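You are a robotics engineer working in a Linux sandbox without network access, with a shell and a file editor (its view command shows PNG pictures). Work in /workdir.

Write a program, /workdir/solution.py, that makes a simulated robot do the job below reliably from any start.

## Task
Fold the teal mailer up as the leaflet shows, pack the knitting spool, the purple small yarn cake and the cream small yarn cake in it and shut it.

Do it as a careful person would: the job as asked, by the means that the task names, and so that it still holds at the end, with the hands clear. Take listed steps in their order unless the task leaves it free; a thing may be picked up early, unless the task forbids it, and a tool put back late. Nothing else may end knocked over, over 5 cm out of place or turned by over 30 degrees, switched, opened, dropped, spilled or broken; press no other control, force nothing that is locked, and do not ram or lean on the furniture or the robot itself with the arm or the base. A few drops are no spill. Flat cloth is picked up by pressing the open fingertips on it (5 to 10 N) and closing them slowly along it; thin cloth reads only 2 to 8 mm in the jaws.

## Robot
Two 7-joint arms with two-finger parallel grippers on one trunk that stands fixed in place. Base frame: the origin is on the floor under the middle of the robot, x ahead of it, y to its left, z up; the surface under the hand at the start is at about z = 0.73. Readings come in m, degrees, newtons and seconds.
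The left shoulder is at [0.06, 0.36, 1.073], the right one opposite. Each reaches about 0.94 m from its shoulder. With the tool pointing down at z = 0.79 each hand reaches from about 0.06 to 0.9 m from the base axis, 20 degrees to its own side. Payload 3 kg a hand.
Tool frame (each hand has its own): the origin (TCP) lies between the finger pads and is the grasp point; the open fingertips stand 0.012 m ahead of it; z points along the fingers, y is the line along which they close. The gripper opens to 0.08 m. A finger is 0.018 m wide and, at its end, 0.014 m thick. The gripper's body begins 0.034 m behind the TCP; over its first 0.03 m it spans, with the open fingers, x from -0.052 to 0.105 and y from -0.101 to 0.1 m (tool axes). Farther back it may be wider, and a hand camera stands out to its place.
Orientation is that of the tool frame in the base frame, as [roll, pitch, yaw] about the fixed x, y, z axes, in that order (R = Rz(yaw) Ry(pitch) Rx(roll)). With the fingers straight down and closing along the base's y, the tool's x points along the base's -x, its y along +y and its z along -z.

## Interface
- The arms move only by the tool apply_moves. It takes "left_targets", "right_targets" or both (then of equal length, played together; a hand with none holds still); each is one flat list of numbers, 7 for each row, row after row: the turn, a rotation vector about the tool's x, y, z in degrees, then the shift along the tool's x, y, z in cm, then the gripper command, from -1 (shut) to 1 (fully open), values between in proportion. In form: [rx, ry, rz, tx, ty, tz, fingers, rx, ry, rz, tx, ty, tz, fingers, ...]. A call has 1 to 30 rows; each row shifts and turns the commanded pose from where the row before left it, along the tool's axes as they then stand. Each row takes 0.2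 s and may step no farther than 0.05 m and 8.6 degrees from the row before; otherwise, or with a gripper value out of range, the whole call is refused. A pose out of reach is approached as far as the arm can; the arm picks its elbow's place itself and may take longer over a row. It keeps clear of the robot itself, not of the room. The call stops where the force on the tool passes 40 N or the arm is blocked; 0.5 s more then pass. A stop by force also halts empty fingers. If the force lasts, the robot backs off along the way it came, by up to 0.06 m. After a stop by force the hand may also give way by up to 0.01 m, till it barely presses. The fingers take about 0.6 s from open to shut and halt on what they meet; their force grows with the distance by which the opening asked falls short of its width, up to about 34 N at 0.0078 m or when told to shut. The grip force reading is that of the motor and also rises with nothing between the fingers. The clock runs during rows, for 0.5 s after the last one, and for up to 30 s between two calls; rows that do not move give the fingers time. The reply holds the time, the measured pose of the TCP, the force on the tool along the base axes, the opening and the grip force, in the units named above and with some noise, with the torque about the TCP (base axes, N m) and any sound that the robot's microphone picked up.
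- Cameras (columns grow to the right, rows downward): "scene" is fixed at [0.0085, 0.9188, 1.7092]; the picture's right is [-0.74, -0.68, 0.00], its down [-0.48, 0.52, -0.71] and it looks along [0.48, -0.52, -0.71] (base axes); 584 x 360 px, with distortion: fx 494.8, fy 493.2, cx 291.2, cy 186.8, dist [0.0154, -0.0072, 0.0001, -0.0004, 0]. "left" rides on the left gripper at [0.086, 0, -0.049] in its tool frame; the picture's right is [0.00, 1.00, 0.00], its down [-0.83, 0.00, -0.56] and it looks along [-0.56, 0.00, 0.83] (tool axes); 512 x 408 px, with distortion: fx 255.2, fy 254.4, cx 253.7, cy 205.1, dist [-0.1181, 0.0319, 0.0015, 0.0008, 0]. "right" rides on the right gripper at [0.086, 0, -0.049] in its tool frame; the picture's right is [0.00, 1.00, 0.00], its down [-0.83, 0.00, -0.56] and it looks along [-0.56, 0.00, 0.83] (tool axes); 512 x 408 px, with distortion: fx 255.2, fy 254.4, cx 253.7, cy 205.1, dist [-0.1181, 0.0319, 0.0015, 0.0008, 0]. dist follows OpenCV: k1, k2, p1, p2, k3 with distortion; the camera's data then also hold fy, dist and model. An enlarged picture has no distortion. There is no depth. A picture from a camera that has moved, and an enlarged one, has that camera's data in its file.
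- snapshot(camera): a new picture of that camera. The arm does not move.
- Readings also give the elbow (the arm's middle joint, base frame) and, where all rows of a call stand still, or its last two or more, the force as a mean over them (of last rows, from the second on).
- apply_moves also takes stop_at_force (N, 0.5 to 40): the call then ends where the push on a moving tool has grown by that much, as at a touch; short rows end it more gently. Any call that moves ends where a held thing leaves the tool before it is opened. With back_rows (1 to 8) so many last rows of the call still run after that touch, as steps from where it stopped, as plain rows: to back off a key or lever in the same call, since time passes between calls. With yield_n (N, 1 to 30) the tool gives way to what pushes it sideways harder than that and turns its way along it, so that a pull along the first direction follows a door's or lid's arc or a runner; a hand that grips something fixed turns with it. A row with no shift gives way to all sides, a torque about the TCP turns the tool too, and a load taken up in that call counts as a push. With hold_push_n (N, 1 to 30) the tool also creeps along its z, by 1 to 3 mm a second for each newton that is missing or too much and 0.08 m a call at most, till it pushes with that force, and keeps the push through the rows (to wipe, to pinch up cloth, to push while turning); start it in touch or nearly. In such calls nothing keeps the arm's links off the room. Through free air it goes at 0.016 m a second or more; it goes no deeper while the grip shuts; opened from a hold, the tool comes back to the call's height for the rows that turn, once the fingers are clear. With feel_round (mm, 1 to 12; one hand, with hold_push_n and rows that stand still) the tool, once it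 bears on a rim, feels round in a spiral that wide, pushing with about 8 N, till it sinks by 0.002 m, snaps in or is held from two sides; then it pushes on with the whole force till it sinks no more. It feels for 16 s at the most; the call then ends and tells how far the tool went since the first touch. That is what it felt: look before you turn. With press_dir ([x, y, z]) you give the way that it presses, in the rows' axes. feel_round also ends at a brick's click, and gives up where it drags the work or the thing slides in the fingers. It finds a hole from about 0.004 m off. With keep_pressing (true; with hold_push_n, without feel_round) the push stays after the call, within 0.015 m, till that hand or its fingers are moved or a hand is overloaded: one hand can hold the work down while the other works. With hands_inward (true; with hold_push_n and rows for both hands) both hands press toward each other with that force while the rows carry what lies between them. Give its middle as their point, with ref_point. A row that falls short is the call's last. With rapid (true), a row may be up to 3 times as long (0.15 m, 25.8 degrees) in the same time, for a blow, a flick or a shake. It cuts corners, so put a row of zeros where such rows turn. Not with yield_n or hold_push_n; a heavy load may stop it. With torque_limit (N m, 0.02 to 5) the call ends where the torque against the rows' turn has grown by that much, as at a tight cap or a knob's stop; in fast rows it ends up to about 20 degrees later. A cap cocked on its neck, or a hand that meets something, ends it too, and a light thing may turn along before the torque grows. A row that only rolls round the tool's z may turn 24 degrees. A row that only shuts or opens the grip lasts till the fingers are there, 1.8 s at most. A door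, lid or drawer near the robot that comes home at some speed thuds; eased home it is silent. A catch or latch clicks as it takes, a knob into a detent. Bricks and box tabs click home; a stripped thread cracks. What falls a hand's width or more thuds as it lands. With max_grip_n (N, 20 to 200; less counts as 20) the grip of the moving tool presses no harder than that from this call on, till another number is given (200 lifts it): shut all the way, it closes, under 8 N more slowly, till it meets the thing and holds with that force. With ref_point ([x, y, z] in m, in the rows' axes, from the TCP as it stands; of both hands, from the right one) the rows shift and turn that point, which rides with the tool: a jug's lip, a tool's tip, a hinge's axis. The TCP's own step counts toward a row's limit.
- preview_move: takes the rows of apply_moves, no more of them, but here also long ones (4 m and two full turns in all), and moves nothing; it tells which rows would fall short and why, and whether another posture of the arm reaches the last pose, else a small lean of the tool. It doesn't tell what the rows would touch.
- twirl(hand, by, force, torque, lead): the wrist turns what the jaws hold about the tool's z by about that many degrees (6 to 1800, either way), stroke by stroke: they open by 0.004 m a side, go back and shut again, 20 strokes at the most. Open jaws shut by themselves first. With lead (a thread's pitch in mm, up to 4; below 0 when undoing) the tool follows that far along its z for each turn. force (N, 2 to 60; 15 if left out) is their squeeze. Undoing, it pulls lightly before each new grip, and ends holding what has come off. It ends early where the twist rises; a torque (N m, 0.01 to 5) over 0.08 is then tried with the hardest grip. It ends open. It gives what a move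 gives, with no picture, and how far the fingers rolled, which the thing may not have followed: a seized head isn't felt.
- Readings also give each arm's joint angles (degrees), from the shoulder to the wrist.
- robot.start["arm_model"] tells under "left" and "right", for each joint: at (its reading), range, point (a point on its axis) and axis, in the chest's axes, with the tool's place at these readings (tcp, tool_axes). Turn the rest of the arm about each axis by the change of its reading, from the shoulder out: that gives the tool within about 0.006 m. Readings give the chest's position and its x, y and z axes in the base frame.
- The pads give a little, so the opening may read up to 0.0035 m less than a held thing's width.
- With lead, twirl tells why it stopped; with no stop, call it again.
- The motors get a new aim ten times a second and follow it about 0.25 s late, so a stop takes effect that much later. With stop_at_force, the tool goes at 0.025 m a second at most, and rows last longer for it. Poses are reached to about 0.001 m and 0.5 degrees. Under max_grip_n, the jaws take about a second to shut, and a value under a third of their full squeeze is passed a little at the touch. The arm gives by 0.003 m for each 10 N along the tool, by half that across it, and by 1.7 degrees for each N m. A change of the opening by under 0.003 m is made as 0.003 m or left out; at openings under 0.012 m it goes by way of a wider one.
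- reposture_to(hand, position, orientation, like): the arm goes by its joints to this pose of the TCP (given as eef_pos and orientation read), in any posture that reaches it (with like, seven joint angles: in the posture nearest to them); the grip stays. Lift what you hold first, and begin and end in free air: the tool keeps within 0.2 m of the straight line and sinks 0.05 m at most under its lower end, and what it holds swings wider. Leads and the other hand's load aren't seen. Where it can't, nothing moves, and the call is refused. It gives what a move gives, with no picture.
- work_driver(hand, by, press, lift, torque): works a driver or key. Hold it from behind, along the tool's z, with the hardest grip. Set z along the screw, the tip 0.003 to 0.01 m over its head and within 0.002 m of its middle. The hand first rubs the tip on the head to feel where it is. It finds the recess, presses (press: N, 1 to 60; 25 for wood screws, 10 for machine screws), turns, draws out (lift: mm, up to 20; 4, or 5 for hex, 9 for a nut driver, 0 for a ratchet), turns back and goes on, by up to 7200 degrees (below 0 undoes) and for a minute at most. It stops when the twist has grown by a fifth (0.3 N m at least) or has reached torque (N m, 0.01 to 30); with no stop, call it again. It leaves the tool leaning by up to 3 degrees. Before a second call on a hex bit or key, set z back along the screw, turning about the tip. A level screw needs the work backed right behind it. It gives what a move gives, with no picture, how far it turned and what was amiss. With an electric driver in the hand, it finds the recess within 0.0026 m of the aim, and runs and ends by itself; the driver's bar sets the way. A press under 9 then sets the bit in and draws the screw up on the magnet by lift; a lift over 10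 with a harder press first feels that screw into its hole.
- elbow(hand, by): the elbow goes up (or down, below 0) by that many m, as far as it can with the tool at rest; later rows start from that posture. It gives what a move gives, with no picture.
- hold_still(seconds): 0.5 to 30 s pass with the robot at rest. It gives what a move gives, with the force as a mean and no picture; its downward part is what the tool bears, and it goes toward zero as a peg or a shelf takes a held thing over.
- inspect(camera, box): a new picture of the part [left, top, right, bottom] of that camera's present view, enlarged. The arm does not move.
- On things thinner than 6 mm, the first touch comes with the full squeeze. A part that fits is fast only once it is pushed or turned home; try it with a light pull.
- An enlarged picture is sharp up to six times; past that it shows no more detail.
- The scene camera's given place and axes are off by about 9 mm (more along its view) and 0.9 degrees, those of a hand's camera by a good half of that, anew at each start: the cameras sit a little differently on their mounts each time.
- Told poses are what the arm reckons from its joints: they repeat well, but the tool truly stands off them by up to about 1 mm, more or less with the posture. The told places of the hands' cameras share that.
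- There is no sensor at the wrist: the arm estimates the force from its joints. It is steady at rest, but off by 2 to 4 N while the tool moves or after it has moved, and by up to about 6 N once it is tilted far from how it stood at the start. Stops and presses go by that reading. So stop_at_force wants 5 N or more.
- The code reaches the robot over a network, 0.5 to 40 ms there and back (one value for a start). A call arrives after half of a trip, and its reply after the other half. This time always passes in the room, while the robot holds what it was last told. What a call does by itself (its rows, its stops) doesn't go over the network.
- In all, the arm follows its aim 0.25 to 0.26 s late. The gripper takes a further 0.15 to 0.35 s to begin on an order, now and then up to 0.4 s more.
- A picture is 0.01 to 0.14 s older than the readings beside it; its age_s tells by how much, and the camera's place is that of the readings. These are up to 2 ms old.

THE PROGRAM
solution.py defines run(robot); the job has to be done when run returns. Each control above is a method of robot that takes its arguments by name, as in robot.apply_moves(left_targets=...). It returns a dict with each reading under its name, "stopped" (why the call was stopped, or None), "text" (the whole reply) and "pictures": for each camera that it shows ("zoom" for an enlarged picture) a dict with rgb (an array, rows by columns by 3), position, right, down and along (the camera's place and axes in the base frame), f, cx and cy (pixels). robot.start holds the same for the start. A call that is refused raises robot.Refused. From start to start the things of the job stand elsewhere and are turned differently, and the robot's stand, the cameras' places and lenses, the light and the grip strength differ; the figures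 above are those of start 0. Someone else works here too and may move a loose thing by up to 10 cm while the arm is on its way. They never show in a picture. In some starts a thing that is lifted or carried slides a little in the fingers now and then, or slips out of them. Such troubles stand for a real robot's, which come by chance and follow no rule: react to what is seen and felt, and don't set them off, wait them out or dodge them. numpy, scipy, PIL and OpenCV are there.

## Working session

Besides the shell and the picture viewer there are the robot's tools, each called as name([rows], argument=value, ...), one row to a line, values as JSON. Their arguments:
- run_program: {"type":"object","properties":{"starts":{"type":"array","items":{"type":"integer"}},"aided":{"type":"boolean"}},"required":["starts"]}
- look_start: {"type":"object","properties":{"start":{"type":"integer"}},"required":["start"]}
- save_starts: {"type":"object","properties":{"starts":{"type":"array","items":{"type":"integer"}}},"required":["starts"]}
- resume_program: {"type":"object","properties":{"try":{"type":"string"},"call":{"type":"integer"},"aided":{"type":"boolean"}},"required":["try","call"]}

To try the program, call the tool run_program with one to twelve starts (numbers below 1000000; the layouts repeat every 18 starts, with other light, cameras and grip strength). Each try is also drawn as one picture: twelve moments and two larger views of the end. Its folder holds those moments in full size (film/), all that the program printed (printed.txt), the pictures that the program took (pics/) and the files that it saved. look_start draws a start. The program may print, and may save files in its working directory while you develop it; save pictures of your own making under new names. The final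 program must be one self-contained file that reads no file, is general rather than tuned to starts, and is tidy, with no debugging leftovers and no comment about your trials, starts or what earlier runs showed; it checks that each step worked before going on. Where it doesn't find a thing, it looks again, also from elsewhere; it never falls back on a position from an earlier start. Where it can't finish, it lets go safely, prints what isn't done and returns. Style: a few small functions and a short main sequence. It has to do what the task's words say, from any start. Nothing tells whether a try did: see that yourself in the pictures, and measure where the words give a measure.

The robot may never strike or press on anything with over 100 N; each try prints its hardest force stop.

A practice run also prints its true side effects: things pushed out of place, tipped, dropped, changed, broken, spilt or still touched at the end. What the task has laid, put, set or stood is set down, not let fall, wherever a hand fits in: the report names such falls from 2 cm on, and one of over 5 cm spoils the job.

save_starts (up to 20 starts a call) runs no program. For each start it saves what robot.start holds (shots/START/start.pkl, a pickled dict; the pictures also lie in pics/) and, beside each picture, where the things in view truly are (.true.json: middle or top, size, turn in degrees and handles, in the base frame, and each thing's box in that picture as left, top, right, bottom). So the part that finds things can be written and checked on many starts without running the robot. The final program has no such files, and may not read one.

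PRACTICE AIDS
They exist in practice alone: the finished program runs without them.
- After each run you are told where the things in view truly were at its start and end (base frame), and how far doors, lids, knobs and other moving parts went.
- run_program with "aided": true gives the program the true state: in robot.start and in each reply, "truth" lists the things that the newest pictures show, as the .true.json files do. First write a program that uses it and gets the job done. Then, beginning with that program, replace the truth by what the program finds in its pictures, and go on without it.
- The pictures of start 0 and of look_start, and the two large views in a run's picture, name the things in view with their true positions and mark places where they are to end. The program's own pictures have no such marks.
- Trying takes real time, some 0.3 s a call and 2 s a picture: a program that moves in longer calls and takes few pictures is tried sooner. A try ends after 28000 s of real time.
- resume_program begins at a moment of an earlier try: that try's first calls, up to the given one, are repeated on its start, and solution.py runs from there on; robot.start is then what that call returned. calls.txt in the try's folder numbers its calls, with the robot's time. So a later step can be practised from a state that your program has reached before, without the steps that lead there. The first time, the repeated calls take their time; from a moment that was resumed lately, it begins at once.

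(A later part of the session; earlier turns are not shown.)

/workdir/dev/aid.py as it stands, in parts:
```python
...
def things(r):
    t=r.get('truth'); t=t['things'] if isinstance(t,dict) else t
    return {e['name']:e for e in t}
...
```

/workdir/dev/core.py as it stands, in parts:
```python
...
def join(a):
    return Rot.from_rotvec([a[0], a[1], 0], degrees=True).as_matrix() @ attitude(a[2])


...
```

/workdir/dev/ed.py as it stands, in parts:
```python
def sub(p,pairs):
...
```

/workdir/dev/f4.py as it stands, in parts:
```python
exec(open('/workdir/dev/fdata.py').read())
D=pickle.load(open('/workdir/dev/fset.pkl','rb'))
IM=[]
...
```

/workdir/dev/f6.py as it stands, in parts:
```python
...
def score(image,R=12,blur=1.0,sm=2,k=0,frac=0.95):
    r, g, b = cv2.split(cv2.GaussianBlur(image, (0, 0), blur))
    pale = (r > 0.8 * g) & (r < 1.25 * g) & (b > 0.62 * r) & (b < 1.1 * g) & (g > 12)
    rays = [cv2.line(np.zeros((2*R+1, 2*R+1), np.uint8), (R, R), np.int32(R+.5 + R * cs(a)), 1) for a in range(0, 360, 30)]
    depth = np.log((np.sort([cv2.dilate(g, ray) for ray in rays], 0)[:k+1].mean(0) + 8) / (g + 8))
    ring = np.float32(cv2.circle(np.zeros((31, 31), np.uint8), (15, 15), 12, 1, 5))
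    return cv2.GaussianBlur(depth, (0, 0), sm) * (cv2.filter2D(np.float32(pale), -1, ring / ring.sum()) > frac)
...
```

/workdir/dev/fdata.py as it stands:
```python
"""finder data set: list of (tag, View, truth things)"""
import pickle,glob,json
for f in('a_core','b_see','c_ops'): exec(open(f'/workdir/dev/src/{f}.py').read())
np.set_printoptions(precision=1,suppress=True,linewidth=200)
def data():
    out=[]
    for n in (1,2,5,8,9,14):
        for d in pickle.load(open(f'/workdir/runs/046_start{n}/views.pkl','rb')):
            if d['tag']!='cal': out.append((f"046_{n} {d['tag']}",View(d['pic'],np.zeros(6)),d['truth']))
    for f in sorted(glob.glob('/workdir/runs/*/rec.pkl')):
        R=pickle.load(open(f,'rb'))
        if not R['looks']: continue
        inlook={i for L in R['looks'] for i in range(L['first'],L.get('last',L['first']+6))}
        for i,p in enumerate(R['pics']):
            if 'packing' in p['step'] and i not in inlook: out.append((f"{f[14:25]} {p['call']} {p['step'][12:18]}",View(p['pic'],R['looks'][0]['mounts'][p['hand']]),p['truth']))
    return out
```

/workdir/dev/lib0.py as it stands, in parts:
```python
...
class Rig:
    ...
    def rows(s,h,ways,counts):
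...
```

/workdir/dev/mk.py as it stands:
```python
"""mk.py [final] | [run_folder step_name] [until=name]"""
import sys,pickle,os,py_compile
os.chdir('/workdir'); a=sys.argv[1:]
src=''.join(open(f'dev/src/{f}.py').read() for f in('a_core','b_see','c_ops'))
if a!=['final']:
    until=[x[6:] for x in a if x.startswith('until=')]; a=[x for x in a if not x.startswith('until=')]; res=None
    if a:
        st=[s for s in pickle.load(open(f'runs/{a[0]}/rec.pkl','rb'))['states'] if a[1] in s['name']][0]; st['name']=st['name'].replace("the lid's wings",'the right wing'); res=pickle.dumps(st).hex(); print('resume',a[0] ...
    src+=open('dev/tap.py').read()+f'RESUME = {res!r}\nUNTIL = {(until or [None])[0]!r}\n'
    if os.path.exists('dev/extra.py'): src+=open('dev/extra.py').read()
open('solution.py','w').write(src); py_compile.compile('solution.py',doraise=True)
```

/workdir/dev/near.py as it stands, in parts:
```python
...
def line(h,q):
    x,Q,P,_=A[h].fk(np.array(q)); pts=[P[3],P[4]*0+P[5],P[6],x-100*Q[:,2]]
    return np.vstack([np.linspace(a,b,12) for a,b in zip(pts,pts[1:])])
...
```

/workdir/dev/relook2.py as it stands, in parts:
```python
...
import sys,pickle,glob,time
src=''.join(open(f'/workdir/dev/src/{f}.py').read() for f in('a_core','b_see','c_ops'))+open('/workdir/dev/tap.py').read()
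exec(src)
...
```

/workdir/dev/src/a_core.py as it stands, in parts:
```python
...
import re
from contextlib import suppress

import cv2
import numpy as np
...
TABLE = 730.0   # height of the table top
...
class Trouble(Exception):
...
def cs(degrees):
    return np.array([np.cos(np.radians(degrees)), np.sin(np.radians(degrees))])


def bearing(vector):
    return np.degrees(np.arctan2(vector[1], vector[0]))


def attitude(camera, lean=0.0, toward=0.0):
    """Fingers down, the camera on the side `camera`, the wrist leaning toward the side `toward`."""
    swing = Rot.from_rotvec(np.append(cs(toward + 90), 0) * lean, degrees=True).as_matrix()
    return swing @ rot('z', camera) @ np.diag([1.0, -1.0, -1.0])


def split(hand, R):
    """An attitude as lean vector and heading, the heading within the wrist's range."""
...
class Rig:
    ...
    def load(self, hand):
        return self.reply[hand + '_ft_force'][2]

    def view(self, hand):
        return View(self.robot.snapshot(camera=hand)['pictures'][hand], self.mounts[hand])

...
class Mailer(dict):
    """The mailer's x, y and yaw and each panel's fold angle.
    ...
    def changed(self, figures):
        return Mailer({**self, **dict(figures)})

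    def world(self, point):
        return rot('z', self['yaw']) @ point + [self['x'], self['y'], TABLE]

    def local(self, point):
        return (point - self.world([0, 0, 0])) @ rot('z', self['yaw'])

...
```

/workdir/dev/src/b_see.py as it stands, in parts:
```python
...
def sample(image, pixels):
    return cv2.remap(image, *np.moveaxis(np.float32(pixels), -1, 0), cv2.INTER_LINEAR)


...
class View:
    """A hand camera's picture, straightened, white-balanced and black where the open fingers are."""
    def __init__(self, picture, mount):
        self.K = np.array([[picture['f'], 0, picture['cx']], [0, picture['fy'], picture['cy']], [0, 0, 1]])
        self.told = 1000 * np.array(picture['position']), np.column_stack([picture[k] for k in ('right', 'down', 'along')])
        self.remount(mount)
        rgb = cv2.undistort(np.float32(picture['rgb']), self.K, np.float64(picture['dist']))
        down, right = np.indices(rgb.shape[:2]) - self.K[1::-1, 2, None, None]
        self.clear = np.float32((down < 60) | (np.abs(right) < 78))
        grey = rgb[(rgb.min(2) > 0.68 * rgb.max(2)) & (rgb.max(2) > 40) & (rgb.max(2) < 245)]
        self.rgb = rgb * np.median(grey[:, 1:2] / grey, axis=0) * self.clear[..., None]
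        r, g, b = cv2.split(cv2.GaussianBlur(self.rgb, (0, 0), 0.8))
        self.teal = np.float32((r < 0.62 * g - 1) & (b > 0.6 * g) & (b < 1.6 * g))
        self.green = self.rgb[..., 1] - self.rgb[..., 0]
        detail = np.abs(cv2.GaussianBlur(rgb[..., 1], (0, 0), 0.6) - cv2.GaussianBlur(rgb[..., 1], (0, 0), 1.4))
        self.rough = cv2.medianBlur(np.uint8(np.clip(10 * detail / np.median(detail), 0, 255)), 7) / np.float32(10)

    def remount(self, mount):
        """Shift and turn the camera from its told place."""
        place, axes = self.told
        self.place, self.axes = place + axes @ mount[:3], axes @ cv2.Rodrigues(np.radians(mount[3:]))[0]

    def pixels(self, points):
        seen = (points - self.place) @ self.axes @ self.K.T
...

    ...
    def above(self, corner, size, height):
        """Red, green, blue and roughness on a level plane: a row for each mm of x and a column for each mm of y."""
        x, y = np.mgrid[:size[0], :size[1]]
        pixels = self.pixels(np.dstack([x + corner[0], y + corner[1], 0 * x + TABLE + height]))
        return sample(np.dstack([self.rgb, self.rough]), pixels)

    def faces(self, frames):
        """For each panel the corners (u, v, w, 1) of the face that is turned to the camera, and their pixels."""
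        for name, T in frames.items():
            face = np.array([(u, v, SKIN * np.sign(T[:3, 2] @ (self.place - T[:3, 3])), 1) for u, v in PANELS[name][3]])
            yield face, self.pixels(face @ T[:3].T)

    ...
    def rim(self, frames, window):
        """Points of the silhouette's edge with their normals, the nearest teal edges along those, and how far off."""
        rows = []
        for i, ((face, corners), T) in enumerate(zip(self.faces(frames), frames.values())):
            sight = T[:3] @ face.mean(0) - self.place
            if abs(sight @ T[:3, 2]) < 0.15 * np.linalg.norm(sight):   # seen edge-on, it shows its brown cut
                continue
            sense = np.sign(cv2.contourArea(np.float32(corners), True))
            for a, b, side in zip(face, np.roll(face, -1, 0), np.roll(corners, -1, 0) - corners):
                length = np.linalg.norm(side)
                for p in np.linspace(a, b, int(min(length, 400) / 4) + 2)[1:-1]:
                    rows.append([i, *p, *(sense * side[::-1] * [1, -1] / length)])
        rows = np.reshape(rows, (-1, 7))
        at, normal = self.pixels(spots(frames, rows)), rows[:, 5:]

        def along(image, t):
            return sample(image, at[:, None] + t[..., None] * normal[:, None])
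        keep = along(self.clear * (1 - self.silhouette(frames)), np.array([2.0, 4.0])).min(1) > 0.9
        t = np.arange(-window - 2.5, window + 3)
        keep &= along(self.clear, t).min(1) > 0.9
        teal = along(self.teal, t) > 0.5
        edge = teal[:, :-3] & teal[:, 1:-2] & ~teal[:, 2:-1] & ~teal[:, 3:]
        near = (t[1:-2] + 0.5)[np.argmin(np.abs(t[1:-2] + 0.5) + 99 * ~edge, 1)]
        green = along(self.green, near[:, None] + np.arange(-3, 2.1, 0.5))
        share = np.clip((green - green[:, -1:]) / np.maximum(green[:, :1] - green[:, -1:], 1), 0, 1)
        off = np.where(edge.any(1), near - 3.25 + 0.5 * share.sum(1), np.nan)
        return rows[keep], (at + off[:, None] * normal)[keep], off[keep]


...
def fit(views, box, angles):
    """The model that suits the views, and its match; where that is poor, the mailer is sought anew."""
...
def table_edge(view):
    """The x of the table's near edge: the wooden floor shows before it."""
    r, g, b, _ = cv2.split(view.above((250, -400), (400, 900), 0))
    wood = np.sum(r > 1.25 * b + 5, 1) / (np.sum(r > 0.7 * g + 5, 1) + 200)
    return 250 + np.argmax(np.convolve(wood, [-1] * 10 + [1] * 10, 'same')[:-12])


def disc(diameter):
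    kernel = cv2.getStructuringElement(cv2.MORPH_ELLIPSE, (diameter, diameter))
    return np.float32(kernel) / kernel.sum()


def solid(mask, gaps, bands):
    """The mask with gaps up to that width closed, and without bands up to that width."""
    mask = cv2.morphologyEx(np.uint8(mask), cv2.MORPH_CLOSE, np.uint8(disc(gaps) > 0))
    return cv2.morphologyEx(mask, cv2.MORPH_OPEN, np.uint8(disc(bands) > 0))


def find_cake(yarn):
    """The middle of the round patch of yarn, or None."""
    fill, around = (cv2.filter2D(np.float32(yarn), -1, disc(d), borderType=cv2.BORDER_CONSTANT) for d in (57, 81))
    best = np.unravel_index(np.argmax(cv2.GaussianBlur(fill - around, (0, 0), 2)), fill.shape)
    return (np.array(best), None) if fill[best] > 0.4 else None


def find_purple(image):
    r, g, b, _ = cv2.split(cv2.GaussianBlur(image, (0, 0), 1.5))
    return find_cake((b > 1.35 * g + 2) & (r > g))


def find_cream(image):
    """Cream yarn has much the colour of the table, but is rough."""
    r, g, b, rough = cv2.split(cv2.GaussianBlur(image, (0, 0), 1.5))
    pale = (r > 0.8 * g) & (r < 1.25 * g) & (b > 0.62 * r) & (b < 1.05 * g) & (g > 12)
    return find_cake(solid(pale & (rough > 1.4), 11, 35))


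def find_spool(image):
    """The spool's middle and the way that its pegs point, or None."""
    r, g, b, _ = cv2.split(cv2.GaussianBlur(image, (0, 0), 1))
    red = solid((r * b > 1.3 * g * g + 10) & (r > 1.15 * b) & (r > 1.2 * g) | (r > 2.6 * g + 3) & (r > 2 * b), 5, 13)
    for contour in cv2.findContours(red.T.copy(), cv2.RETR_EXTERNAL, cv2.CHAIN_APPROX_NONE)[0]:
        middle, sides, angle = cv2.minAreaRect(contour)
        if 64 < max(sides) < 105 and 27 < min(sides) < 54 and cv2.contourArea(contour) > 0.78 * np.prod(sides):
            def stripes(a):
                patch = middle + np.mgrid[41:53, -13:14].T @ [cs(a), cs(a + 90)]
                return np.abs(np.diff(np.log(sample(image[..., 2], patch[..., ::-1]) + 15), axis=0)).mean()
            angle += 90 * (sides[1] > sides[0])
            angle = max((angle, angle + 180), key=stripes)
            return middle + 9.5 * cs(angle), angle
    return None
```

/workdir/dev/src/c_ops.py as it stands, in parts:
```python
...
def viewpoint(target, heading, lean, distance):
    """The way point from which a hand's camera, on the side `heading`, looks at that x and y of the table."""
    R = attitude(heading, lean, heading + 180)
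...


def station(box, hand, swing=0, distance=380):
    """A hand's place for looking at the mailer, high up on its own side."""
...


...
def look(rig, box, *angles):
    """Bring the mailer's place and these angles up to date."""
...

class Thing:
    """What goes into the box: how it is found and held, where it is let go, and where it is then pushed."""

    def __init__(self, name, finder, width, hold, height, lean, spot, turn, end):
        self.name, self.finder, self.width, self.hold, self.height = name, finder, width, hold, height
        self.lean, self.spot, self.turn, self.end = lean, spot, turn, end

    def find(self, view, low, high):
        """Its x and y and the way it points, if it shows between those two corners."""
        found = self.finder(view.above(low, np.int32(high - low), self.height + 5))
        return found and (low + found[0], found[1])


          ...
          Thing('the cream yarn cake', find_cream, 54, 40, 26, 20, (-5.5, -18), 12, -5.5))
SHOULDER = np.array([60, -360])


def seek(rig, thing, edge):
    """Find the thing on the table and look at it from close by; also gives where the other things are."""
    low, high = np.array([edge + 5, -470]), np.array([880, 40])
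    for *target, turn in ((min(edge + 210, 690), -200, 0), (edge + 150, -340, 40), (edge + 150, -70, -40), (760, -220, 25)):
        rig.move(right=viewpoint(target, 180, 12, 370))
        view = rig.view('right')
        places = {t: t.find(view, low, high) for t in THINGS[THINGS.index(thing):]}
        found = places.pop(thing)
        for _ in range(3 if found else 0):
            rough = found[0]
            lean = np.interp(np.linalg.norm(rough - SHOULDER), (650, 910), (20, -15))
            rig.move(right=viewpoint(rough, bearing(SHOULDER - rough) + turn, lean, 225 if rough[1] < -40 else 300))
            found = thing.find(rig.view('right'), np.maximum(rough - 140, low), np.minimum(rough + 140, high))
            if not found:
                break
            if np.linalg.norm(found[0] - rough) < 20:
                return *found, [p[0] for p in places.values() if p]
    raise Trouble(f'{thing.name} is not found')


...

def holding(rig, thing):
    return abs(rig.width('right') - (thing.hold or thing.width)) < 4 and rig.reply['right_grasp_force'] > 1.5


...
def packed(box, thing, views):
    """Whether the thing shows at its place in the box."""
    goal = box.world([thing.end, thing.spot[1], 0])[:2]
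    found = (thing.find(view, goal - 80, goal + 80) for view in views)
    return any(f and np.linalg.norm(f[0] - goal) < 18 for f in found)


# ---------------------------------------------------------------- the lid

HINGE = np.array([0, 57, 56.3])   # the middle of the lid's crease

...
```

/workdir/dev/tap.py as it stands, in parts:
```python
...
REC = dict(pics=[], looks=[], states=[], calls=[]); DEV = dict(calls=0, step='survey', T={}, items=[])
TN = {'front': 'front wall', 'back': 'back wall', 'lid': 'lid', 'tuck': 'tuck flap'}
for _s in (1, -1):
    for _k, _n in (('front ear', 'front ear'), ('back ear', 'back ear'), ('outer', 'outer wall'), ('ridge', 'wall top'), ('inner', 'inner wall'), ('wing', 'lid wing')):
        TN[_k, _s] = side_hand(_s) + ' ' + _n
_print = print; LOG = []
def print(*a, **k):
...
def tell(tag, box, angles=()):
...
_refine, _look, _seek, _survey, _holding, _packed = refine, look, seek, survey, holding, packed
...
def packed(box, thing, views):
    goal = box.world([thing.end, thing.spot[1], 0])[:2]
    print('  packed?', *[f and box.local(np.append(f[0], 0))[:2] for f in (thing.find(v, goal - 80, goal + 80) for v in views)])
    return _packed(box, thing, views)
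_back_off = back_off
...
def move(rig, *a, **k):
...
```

```bash
cd /workdir; python - <<'EOF'
exec(open('dev/ed.py').read())
sub('dev/src/b_see.py',[
(("        detail = np.abs(","\n    def remount"),""),
(('        """Red, green, blue and roughness','\n    def faces'),'''        """The picture laid on a level plane: a row for each mm of x and a column for each mm of y."""
        x, y = np.mgrid[:size[0], :size[1]]
        return sample(self.rgb, self.pixels(np.dstack([x + corner[0], y + corner[1], 0 * x + TABLE + height])))
'''),
("r, g, b, _ = cv2.split(view.above((250","r, g, b = cv2.split(view.above((250"),
(("def disc(diameter)","    for contour in"),'''def disc(diameter):
    return cv2.getStructuringElement(cv2.MORPH_ELLIPSE, (diameter, diameter))


def share(mask, kernel):
    """How much of the kernel the mask covers, around each pixel."""
    return cv2.filter2D(np.float32(mask), -1, kernel / kernel.sum(), borderType=cv2.BORDER_CONSTANT)


def peak(score):
    return np.unravel_index(np.argmax(cv2.GaussianBlur(score, (0, 0), 1.5)), score.shape)


def red(r, g, b):
    return (r * b > 1.3 * g * g + 10) & (r > 1.15 * b) & (r > 1.2 * g) | (r > 2.6 * g + 3) & (r > 2 * b)


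def purple(r, g, b):
    return (b > 1.35 * g + 2) & (r > g)


def cream(r, g, b):
    return (r > 0.8 * g) & (r < 1.25 * g) & (b > 0.62 * r) & (b < 1.1 * g) & (g > 12)


def find_patch(image, mask):
    """The middle of a round patch the size of a yarn cake, or None."""
    fill = share(mask, disc(57))
    best = peak(fill - share(mask, disc(81)))
    return (best, None) if fill[best] > 0.4 else None


def find_hole(image, mask):
    """A yarn cake's hole, or None: cream yarn has much the colour of the table, but the hole is darker than all around it."""
    light = np.log(cv2.GaussianBlur(image[..., 1], (0, 0), 1) + 8)
    rays = [cv2.line(np.zeros((25, 25), np.uint8), (12, 12), np.int32(12.5 + 12 * cs(a)), 1) for a in range(0, 360, 20)]
    depth = cv2.GaussianBlur(np.min([cv2.dilate(light, ray) for ray in rays], 0) - light, (0, 0), 2)
    depth *= share(mask, disc(29) - np.pad(disc(19), 5)) > 0.95
    return (peak(depth), None) if depth.max() > 0.14 else None


def find_spool(image, mask):
    """The spool's middle and the way that its pegs point, or None."""
    body = cv2.morphologyEx(cv2.morphologyEx(np.uint8(mask), cv2.MORPH_CLOSE, disc(5)), cv2.MORPH_OPEN, disc(13))
'''),
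("cv2.findContours(red.T.copy()","cv2.findContours(body.T.copy()"),
("        share = np.clip((green","        part = np.clip((green"),
("0.5 * share.sum(1)","0.5 * part.sum(1)"),
])
sub('dev/src/c_ops.py',[
(("class Thing:","SHOULDER = "),'''@dataclass
class Thing:
    name: str
    colour: callable
    finder: callable
    level: float    # the height at which the finder sees it
    width: float
    hold: float     # the opening asked of the jaws: yarn is held lightly
    height: float   # of the fingertips that hold it
    lean: float
    spot: tuple     # where in the box it is let go, the jaws turned by `turn`, and the u that it is then pushed to
    turn: float
    end: float

    def seen(self, view, low, high):
        image = view.above(low, np.int32(high - low), self.level)
        return image, self.colour(*cv2.split(cv2.GaussianBlur(image, (0, 0), 1.2)))

    def find(self, view, low, high):
        """Its x and y and the way it points, if it shows between those two corners."""
        found = self.finder(*self.seen(view, low, high))
        return found and (low + found[0], found[1])


THINGS = (Thing('the knitting spool', red, find_spool, 21, 34, 0, 16, 0, (38, 1), 0, 58),
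          Thing('the purple yarn cake', purple, find_patch, 31, 54, 40, 26, 20, (-29, 23), 0, -48),
          Thing('the cream yarn cake', cream, find_hole, 42, 54, 40, 26, 20, (-5.5, -18), 12, -5.5))
'''),
("        places = {t: t.find(view, low, high) for t in THINGS[THINGS.index(thing):]}\n        found = places.pop(thing)\n",
 "        found, *others = [t.find(view, low, high) for t in THINGS[THINGS.index(thing):]]\n"),
("[p[0] for p in places.values() if p]","[other[0] for other in others if other]"),
])
sub('dev/src/a_core.py',[("from contextlib import suppress\n","from contextlib import suppress\nfrom dataclasses import dataclass\n")])
EOF
cat > dev/f7.py <<'EOF'
import sys,pickle,glob,time
src=''.join(open(f'/workdir/dev/src/{f}.py').read() for f in('a_core','b_see','c_ops'))+open('/workdir/dev/tap.py').read()
exec(src)
for f in sorted(glob.glob('/workdir/runs/0[68][1-9]*/rec.pkl')):
    R=pickle.load(open(f,'rb')); out=[]
    for L in R['looks']:
        if 'packing' not in L['step'] or 'last' not in L: continue
        views=[View(p['pic'],L['mounts'][p['hand']]) for p in R['pics'][L['last']-2:L['last']]]; box=Mailer(L['after']); o=L['step'][12:14]+':'
        for t in THINGS:
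            goal=box.world([t.end,t.spot[1],0])[:2]
            o+=' '+'/'.join(f"{t.seen(v,goal-10,goal+10.5)[1].mean()*9.9:.0f}" for v in views)
        o+=' '+'/'.join(f'{np.linalg.norm(x[0]-goal):.0f}' if x else '-' for x in (t.find(v,goal-80,goal+80) for v in views))
        out.append(o)
    if out: _print(f[14:25],' | '.join(out))
EOF
python dev/f7.py
```

```text
061_start21 kn: 0/0 0/0 0/0 -/- | kn: 10/9 0/0 0/0 -/- | pu: 10/9 10/10 0/0 -/- | cr: 10/9 10/10 10/10 4/2
061_start24 kn: 0/0 0/0 0/0 -/- | kn: 10/7 0/0 0/0 -/- | pu: 10/7 10/10 0/0 -/- | cr: 10/8 10/10 10/9 3/3
061_start25 kn: 0/0 0/0 0/0 -/- | kn: 10/9 0/0 0/0 -/- | pu: 10/9 10/10 0/0 -/- | cr: 10/10 10/10 10/10 3/1
061_start31 kn: 0/0 0/0 0/0 -/- | kn: 10/9 0/0 0/0 -/- | pu: 10/9 10/10 0/0 -/- | cr: 10/9 10/10 9/9 4/2
061_start33 kn: 0/0 0/0 0/0 -/- | kn: 10/6 0/0 0/0 -/- | pu: 10/5 10/10 0/0 -/- | cr: 10/6 10/10 9/8 4/1
061_start35 kn: 0/0 0/0 0/0 -/- | kn: 10/8 0/0 0/0 -/- | pu: 10/10 9/9 0/0 -/- | cr: 10/10 9/10 10/10 7/6
068_start33 kn: 0/0 0/0 0/0 -/- | kn: 10/8 0/0 0/0 -/- | pu: 10/8 10/10 0/0 -/- | cr: 10/8 10/9 9/8 4/3
084_start41 kn: 0/0 0/0 0/0 -/- | kn: 10/9 0/0 0/0 -/- | pu: 10/9 10/10 0/0 -/- | cr: 10/9 10/10 9/9 7/5
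084_start44 kn: 0/0 0/0 0/0 -/- | kn: 10/8 0/0 0/0 -/76 | pu: 10/8 9/10 0/0 -/- | cr: 10/8 9/10 0/0 -/77 | cr: 10/8 9/10 9/9 4/2 | cr: 10/8 9/10 9/9 5/2
084_start45 kn: 0/0 0/0 0/0 -/- | kn: 10/9 0/0 0/0 -/- | pu: 10/9 9/10 0/0 -/- | cr: 10/9 9/10 9/9 4/3
084_start47 kn: 0/0 0/0 0/0 -/- | kn: 10/8 0/0 0/0 -/- | pu: 10/7 10/10 0/0 -/- | cr: 10/7 10/10 9/10 4/5
084_start48 kn: 0/0 0/0 0/0 -/- | kn: 10/9 0/0 0/0 -/- | pu: 10/9 10/10 0/0 -/- | cr: 10/9 10/10 9/9 3/3
084_start50 kn: 0/0 0/0 0/0 -/- | kn: 10/8 0/0 0/0 -/- | pu: 10/8 9/10 0/0 -/- | cr: 10/8 9/10 8/9 7/5
084_start52 kn: 0/0 0/0 0/0 -/- | kn: 10/8 0/0 0/0 -/- | pu: 10/8 9/10 0/0 -/- | cr: 10/8 10/10 10/9 4/1
```

```bash
cd /workdir; python - <<'EOF'
exec(open('dev/ed.py').read())
sub('dev/src/c_ops.py',[
(("def seek(rig, thing, edge):","def holding("),'''def seek(rig, box, thing, edge):
    """Find the thing on the table and look at it from close by; also gives where the other things are."""
    low, high = np.array([edge + 5, -470]), np.array([880, 40])
    for *target, turn in ((min(edge + 210, 690), -200, 0), (edge + 150, -340, 40), (edge + 150, -70, -40), (760, -220, 25)):
        rig.move(right=viewpoint(target, 180, 12, 370))
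        view = rig.view('right')
        found, *others = [t.find(view, low, high) for t in THINGS[THINGS.index(thing):]]
        for _ in range(3 if found else 0):
            rough = found[0]
            lean = np.interp(np.linalg.norm(rough - SHOULDER), (650, 910), (20, -15))
            rig.move(right=viewpoint(rough, bearing(SHOULDER - rough) + turn, lean, 225 if rough[1] < -40 else 300))
            found = thing.find(rig.view('right'), np.maximum(rough - 140, low), np.minimum(rough + 140, high))
            if not found:
                break
            if np.linalg.norm(found[0] - rough) < 20:
                return *found, [other[0] for other in others if other]
    return seek_fallen(rig, box, thing)


def seek_fallen(rig, box, thing):
    """Find a thing that has slipped out of the fingers in or near the box."""
    views, middle = look(rig, box), box.world([0, -30, 0])[:2]
    rig.move(left=station(box, 'left', 0, 450))
    found = [f for f in (thing.find(view, middle - 180, middle + 180) for view in views) if f]
    if not found:
        raise Trouble(f'{thing.name} is not found')
    return np.mean([f[0] for f in found], 0), found[0][1], []


def grasp_attitude(box, thing, middle, pointing, others):
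    """An attitude within reach that keeps fingers and camera off the box and the other things."""
    home, distance = bearing(SHOULDER - middle), np.linalg.norm(SHOULDER - middle)
    if pointing is not None:
        return attitude(home + (pointing - home + 90) % 180 - 90, np.clip((distance - 755) / 3.5, 0, 20), home)
    others = others + [box.world([u, v, 0])[:2] for u in (-66, 0, 66) for v in (-30, 10, 50)]

    def room(heading):
        parts = [(middle + 42 * cs(heading + 90), 20), (middle - 42 * cs(heading + 90), 20), (middle + 120 * cs(heading), 35)]
        return min([28] + [np.linalg.norm(p - q) - size for p, size in parts for q in others])
    turns = (0, -25, 25, -50, 50, -75, 75) if distance > 520 else (75, -75, 100, -100, 50, -50)
    inside = np.all(np.abs(box.local(np.append(middle, 0))[:2]) < (90, 56))
    heading = box['yaw'] + thing.turn - 90 if inside else max((home + turn for turn in turns), key=room)
    return attitude(heading, thing.lean, heading)


'''),
("seek(rig, thing, edge)\n    R = grasp_attitude(thing,","seek(rig, box, thing, edge)\n    R = grasp_attitude(box, thing,"),
(("    goal = box.world([thing.end","\n\n# ---------------------------------------------------------------- the lid"),'''    goal, half = box.world([thing.end, thing.spot[1], 0])[:2], 0.3 * thing.width
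    return max(thing.seen(view, goal - half, goal + half)[1].mean() for view in views) > 0.75
'''),
])
sub('dev/tap.py',[("def seek(rig, thing, edge):\n    r = _seek(rig, thing, edge)","def seek(rig, box, thing, edge):\n    r = _seek(rig, box, thing, edge)"),
(("    print('  packed?'","    return _packed"),"    print('  packed?', *[round(thing.seen(v, goal - .3 * thing.width, goal + .3 * thing.width)[1].mean(), 2) for v in views])\n")])
EOF
sed -i 's/t.seen(v,goal-10,goal+10.5)/t.seen(v,goal-.3*t.width,goal+.3*t.width)/' dev/f7.py; python dev/f7.py | cut -c1-200
cat > dev/f8.py <<'EOF'
exec(open('/workdir/dev/fdata.py').read())
D=pickle.load(open('/workdir/dev/fset.pkl','rb')); res={t.name:dict(err=[],miss=[],false=[]) for t in THINGS}
for d in D:
    v=View(d['pic'],d['mount']); low,high=np.array([d['edge']+5,-470]),np.array([880,40])
    for t,c in zip(THINGS,(d['spool'] and d['spool'][0][:2],d['purple'],d['cream'])):
        f=t.find(v,low,high); r=res[t.name]
        if c is not None and c[1]>40: c=None
        if f and c is not None and np.linalg.norm(f[0]-c)<25:
            if d['mount'].any(): r['err'].append(np.linalg.norm(f[0]-c))
        elif f: r['false'].append((d['tag'],f[0].round().tolist(),c is not None))
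        elif c is not None and (v.above(c-30,(60,60),31)[...,1]>0).mean()>0.99: r['miss'].append(d['tag'])
for k,r in res.items(): print(k,len(r['err']),np.percentile(r['err'],(50,90,100)),'\n miss',r['miss'],'\n false',r['false'])
EOF
python dev/f8.py
```

```text
061_start21 kn: 0/0 0/0 0/0 -/- | kn: 10/9 0/0 0/0 -/- | pu: 10/8 10/10 0/0 -/- | cr: 10/8 10/10 10/10 4/2
061_start24 kn: 0/0 0/0 0/0 -/- | kn: 10/7 0/0 0/0 -/- | pu: 10/7 10/10 0/0 -/- | cr: 10/8 10/10 10/9 3/3
061_start25 kn: 0/0 0/0 0/0 -/- | kn: 10/9 0/0 0/0 -/- | pu: 10/9 10/10 0/0 -/- | cr: 10/10 10/10 10/10 3/1
061_start31 kn: 0/0 0/0 0/0 -/- | kn: 10/9 0/0 0/0 -/- | pu: 10/9 10/10 0/0 -/- | cr: 10/9 10/10 9/10 4/2
061_start33 kn: 0/0 0/0 0/0 -/- | kn: 10/6 0/0 0/0 -/- | pu: 10/5 10/10 0/0 -/- | cr: 10/6 10/10 9/9 4/1
061_start35 kn: 0/0 0/0 0/0 -/- | kn: 10/8 0/0 0/0 -/- | pu: 10/10 9/9 0/0 -/- | cr: 10/10 9/10 10/10 7/6
068_start33 kn: 0/0 0/0 0/0 -/- | kn: 10/8 0/0 0/0 -/- | pu: 10/8 10/10 0/0 -/- | cr: 10/8 10/10 9/9 4/3
084_start41 kn: 0/0 0/0 0/0 -/- | kn: 10/9 0/0 0/0 -/- | pu: 10/9 10/10 0/0 -/- | cr: 10/9 10/10 9/9 7/5
084_start44 kn: 0/0 0/0 0/0 -/- | kn: 10/8 0/0 0/0 -/76 | pu: 10/8 10/10 0/0 -/- | cr: 10/8 9/10 0/0 -/77 | cr: 10/8 10/10 9/10 4/2 | cr: 10/8 9/10 10/10 5/2
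084_start45 kn: 0/0 0/0 0/0 -/- | kn: 10/9 0/0 0/0 -/- | pu: 10/9 10/10 0/0 -/- | cr: 10/9 10/10 9/9 4/3
084_start47 kn: 0/0 0/0 0/0 -/- | kn: 10/8 0/0 0/0 -/- | pu: 10/7 10/10 0/0 -/- | cr: 10/7 10/10 10/10 4/5
084_start48 kn: 0/0 0/0 0/0 -/- | kn: 10/9 0/0 0/0 -/- | pu: 10/9 10/10 0/0 -/- | cr: 10/9 10/10 9/10 3/3
084_start50 kn: 0/0 0/0 0/0 -/- | kn: 10/8 0/0 0/0 -/- | pu: 10/8 10/10 0/0 -/- | cr: 10/8 10/10 9/9 7/5
084_start52 kn: 0/0 0/0 0/0 -/- | kn: 10/8 0/0 0/0 -/- | pu: 10/8 10/10 0/0 -/- | cr: 10/8 10/10 10/10 4/1
the knitting spool 38 [2.6 4.6 6.4] 
 miss [] 
 false [('shot126', [835.0, -82.0], True)]
the purple yarn cake 79 [1.4 3.3 7.8] 
 miss [] 
 false [('084_47 434', [668, -186], False)]
the cream yarn cake 105 [1.4 3.  6. ] 
 miss ['046_1 near', '046_2 near', '046_5 tray', '046_5 near', '061_21 428', '061_21 450', '061_21 472', '084_41 338', '084_41 340'] 
 false []
```

```bash
cd /workdir; cat > dev/f9.py <<'EOF'
exec(open('/workdir/dev/fdata.py').read())
D=pickle.load(open('/workdir/dev/fset.pkl','rb')); t=THINGS[0]; rows=[]
for d in D:
    v=View(d['pic'],d['mount']); low,high=np.array([d['edge']+5,-470]),np.array([880,40]); image,mask=t.seen(v,low,high)
    body = cv2.morphologyEx(cv2.morphologyEx(np.uint8(mask), cv2.MORPH_CLOSE, disc(5)), cv2.MORPH_OPEN, disc(13))
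    if d['tag']=='shot126': cv2.imwrite('/workdir/v/a.png',np.hstack([np.uint8(np.clip(image[...,::-1],0,255)),np.dstack([body*255]*3)]))
    for contour in cv2.findContours(body.T.copy(), cv2.RETR_EXTERNAL, cv2.CHAIN_APPROX_NONE)[0]:
        middle, sides, angle = cv2.minAreaRect(contour); fill=cv2.contourArea(contour)/max(np.prod(sides),1)
        if 55<max(sides)<115 and 22<min(sides)<62:
            m=np.zeros(body.T.shape,np.uint8); cv2.drawContours(m,[contour],0,1,-1); m=cv2.erode(m,disc(7)).T>0; r,g,b=np.median(image[m],0)
            true=d['spool'] is not None and np.linalg.norm(low+middle-d['spool'][0][:2])<30
            rows.append((true,max(sides),min(sides),fill,g/r,b/r,b/g,(low+middle)[0],d['tag']))
T=np.array([r[1:8] for r in rows if r[0]]); np.set_printoptions(precision=2); print(len(T)); print(np.percentile(T,(0,5,50,95,100),axis=0))
for r in rows:
    if not r[0]: print(np.array(r[1:8]),r[8])
EOF
python dev/f9.py
```

```text
120
[[ 59.92  35.14   0.73   0.22   0.19   0.79 509.38]
 [ 76.8   36.39   0.83   0.25   0.21   0.85 518.59]
 [ 81.48  38.84   0.89   0.28   0.26   0.91 613.23]
 [ 91.57  50.97   0.92   0.37   0.36   1.   800.96]
 [ 99.68  53.8    0.92   0.54   0.57   1.05 809.35]]
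[ 74.01  30.49   0.76   0.39   0.42   1.09 843.84] 057_0 335
[ 74.14  31.99   0.74   0.4    0.43   1.08 844.03] 057_0 357
[ 73.01  29.56   0.77   0.39   0.42   1.08 844.28] 057_0 379
[ 75.12  33.24   0.74   0.39   0.43   1.1  843.49] 057_0 399
[ 75.12  32.25   0.75   0.38   0.42   1.11 843.42] 057_0 418
[ 73.12  29.56   0.76   0.39   0.44   1.12 844.29] 057_0 446
[106.    34.     0.59   0.47   0.54   1.15 862.  ] 058_19 346
[ 62.91  26.09   0.77   0.42   0.46   1.09 848.96] 058_28 436
[ 68.99  26.3    0.78   0.41   0.46   1.12 846.05] 058_28 458
[ 68.    26.38   0.77   0.41   0.46   1.12 846.52] 058_28 480
[ 82.47  43.73   0.76   0.4    0.44   1.11 840.63] 061_24 429
[ 79.06  47.02   0.75   0.37   0.42   1.12 849.35] 061_24 431
[ 83.34  44.97   0.77   0.4    0.44   1.11 840.28] 061_24 451
[ 82.37  43.59   0.76   0.4    0.44   1.11 840.83] 061_24 473
[ 65.    26.     0.64   0.44   0.52   1.16 866.  ] 084_44 397
[ 62.    26.     0.74   0.44   0.52   1.16 866.  ] 084_44 399
[ 86.    27.     0.61   0.42   0.48   1.15 865.5 ] shot11
[101.    47.45   0.66   0.41   0.47   1.15 829.56] shot114
[ 94.    37.     0.68   0.39   0.46   1.16 860.5 ] shot116
[ 74.89  29.58   0.78   0.42   0.46   1.11 844.1 ] shot126
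[ 83.02  26.14   0.68   0.4    0.45   1.13 840.12] shot129
[ 72.69  37.62   0.76   0.41   0.44   1.09 846.08] shot132
[ 93.    61.     0.8    0.4    0.45   1.14 828.5 ] shot3
```

View /workdir/v/a.png

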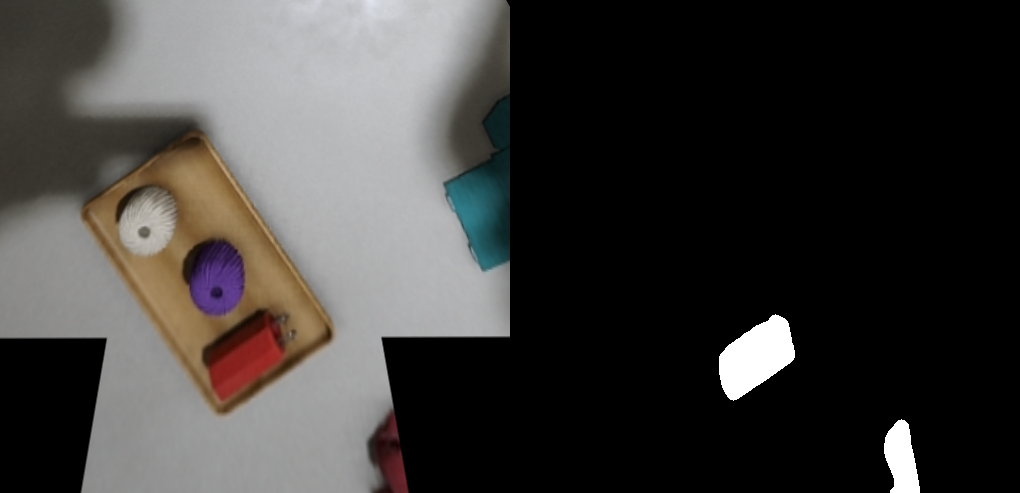

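```bash
cd /workdir; python - <<'EOF'
exec(open('dev/ed.py').read())
s=open('dev/src/b_see.py').read(); i=s.index("    for contour in cv2.findContours(body")
s=s[:i]+'''    shapes = []
    for contour in cv2.findContours(body.T.copy(), cv2.RETR_EXTERNAL, cv2.CHAIN_APPROX_NONE)[0]:
        middle, sides, angle = cv2.minAreaRect(contour)
        if 64 < max(sides) < 105 and 31 < min(sides) < 58:
            shapes.append((cv2.contourArea(contour) / np.prod(sides), middle, angle + 90 * (sides[1] > sides[0])))
    fill, middle, angle = max(shapes, default=(0, None, None))
    if fill < 0.79:
        return None

    def stripes(a):
        patch = middle + np.mgrid[41:53, -13:14].T @ [cs(a), cs(a + 90)]
        return np.abs(np.diff(np.log(sample(image[..., 2], patch[..., ::-1]) + 15), axis=0)).mean()
    angle = max((angle, angle + 180), key=stripes)
    return middle + 9.5 * cs(angle), angle
'''
open('dev/src/b_see.py','w').write(s)
EOF
python dev/f8.py; cat > dev/f10.py <<'EOF'
import sys,pickle,glob,time
src=''.join(open(f'/workdir/dev/src/{f}.py').read() for f in('a_core','b_see','c_ops'))+open('/workdir/dev/tap.py').read()
exec(src)
for f in sorted(glob.glob('/workdir/runs/084*/rec.pkl')):
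    R=pickle.load(open(f,'rb'))
    for L in R['looks']:
        if 'back wall' in L['step'] and 'back' in L['angles']:
            P=R['pics'][L['first']:L['first']+2]; views=[View(p['pic'],L['mounts'][p['hand']]) for p in P]; DEV['T']={e['name']:e for p in P for e in p['truth']}
            b=Mailer(L['before']).changed({('back ear',1):0,('back ear',-1):0,'lid':-11}); A=('back','lid','front'); seen,DEV['q']=fit(views,b,A); tell(f[14:25],seen,A)
_print('\n'.join(LOG))
EOF
python dev/f10.py | cut -c1-150; python dev/mk.py
```

```text
the knitting spool 38 [2.6 4.6 6.4] 
 miss [] 
 false []
the purple yarn cake 79 [1.4 3.3 7.8] 
 miss [] 
 false [('084_47 434', [668, -186], False)]
the cream yarn cake 105 [1.4 3.  6. ] 
 miss ['046_1 near', '046_2 near', '046_5 tray', '046_5 near', '061_21 428', '061_21 450', '061_21 472', '084_41 338', '084_41 340'] 
 false []
  084_start40 c0 t0 q0.87 at 482,173,-47.8 err [-0.  -0.4] -0.0 front=68/67 back=82/84 lid=-4/-6 Rbe=0/-7 Lbe=0/-7
  084_start41 c0 t0 q0.90 at 522,157,-48.0 err [-0.  -0.6] -0.2 front=81/80 back=82/83 lid=-6/-6
  084_start44 c0 t0 q0.82 at 521,163,-51.5 err [ 0.4 -0.3] -0.4 front=80/80 back=81/83 lid=-5/-7
  084_start45 c0 t0 q0.83 at 525,166,-50.1 err [-1.5 -0.8] 0.2 front=79/80 back=82/83 lid=-6/-8 Rbe=0/-7 Lbe=0/-7
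  084_start47 c0 t0 q0.87 at 520,161,-49.1 err [-0.2 -0.6] -0.5 front=80/80 back=80/83 lid=-5/-8
  084_start47 c0 t0 q0.81 at 524,163,-50.3 err [-0.1 -0. ] -0.1 front=84/83 back=81/84 lid=-7/-10 Rbe=0/-9 Lbe=0/-9
  084_start48 c0 t0 q0.82 at 519,165,-52.3 err [0.8 0.4] -0.0 front=80/80 back=81/83 lid=-5/-8 Rbe=0/-7 Lbe=0/-7
  084_start50 c0 t0 q0.82 at 466,161,-47.3 err [-0.5  0.1] -0.3 front=80/80 back=81/83 lid=-6/-9 Rbe=0/-8 Lbe=0/-8
  084_start52 c0 t0 q0.91 at 525,162,-50.0 err [ 0.2 -0.4] 0.2 front=70/70 back=81/83 lid=-4/-6
```

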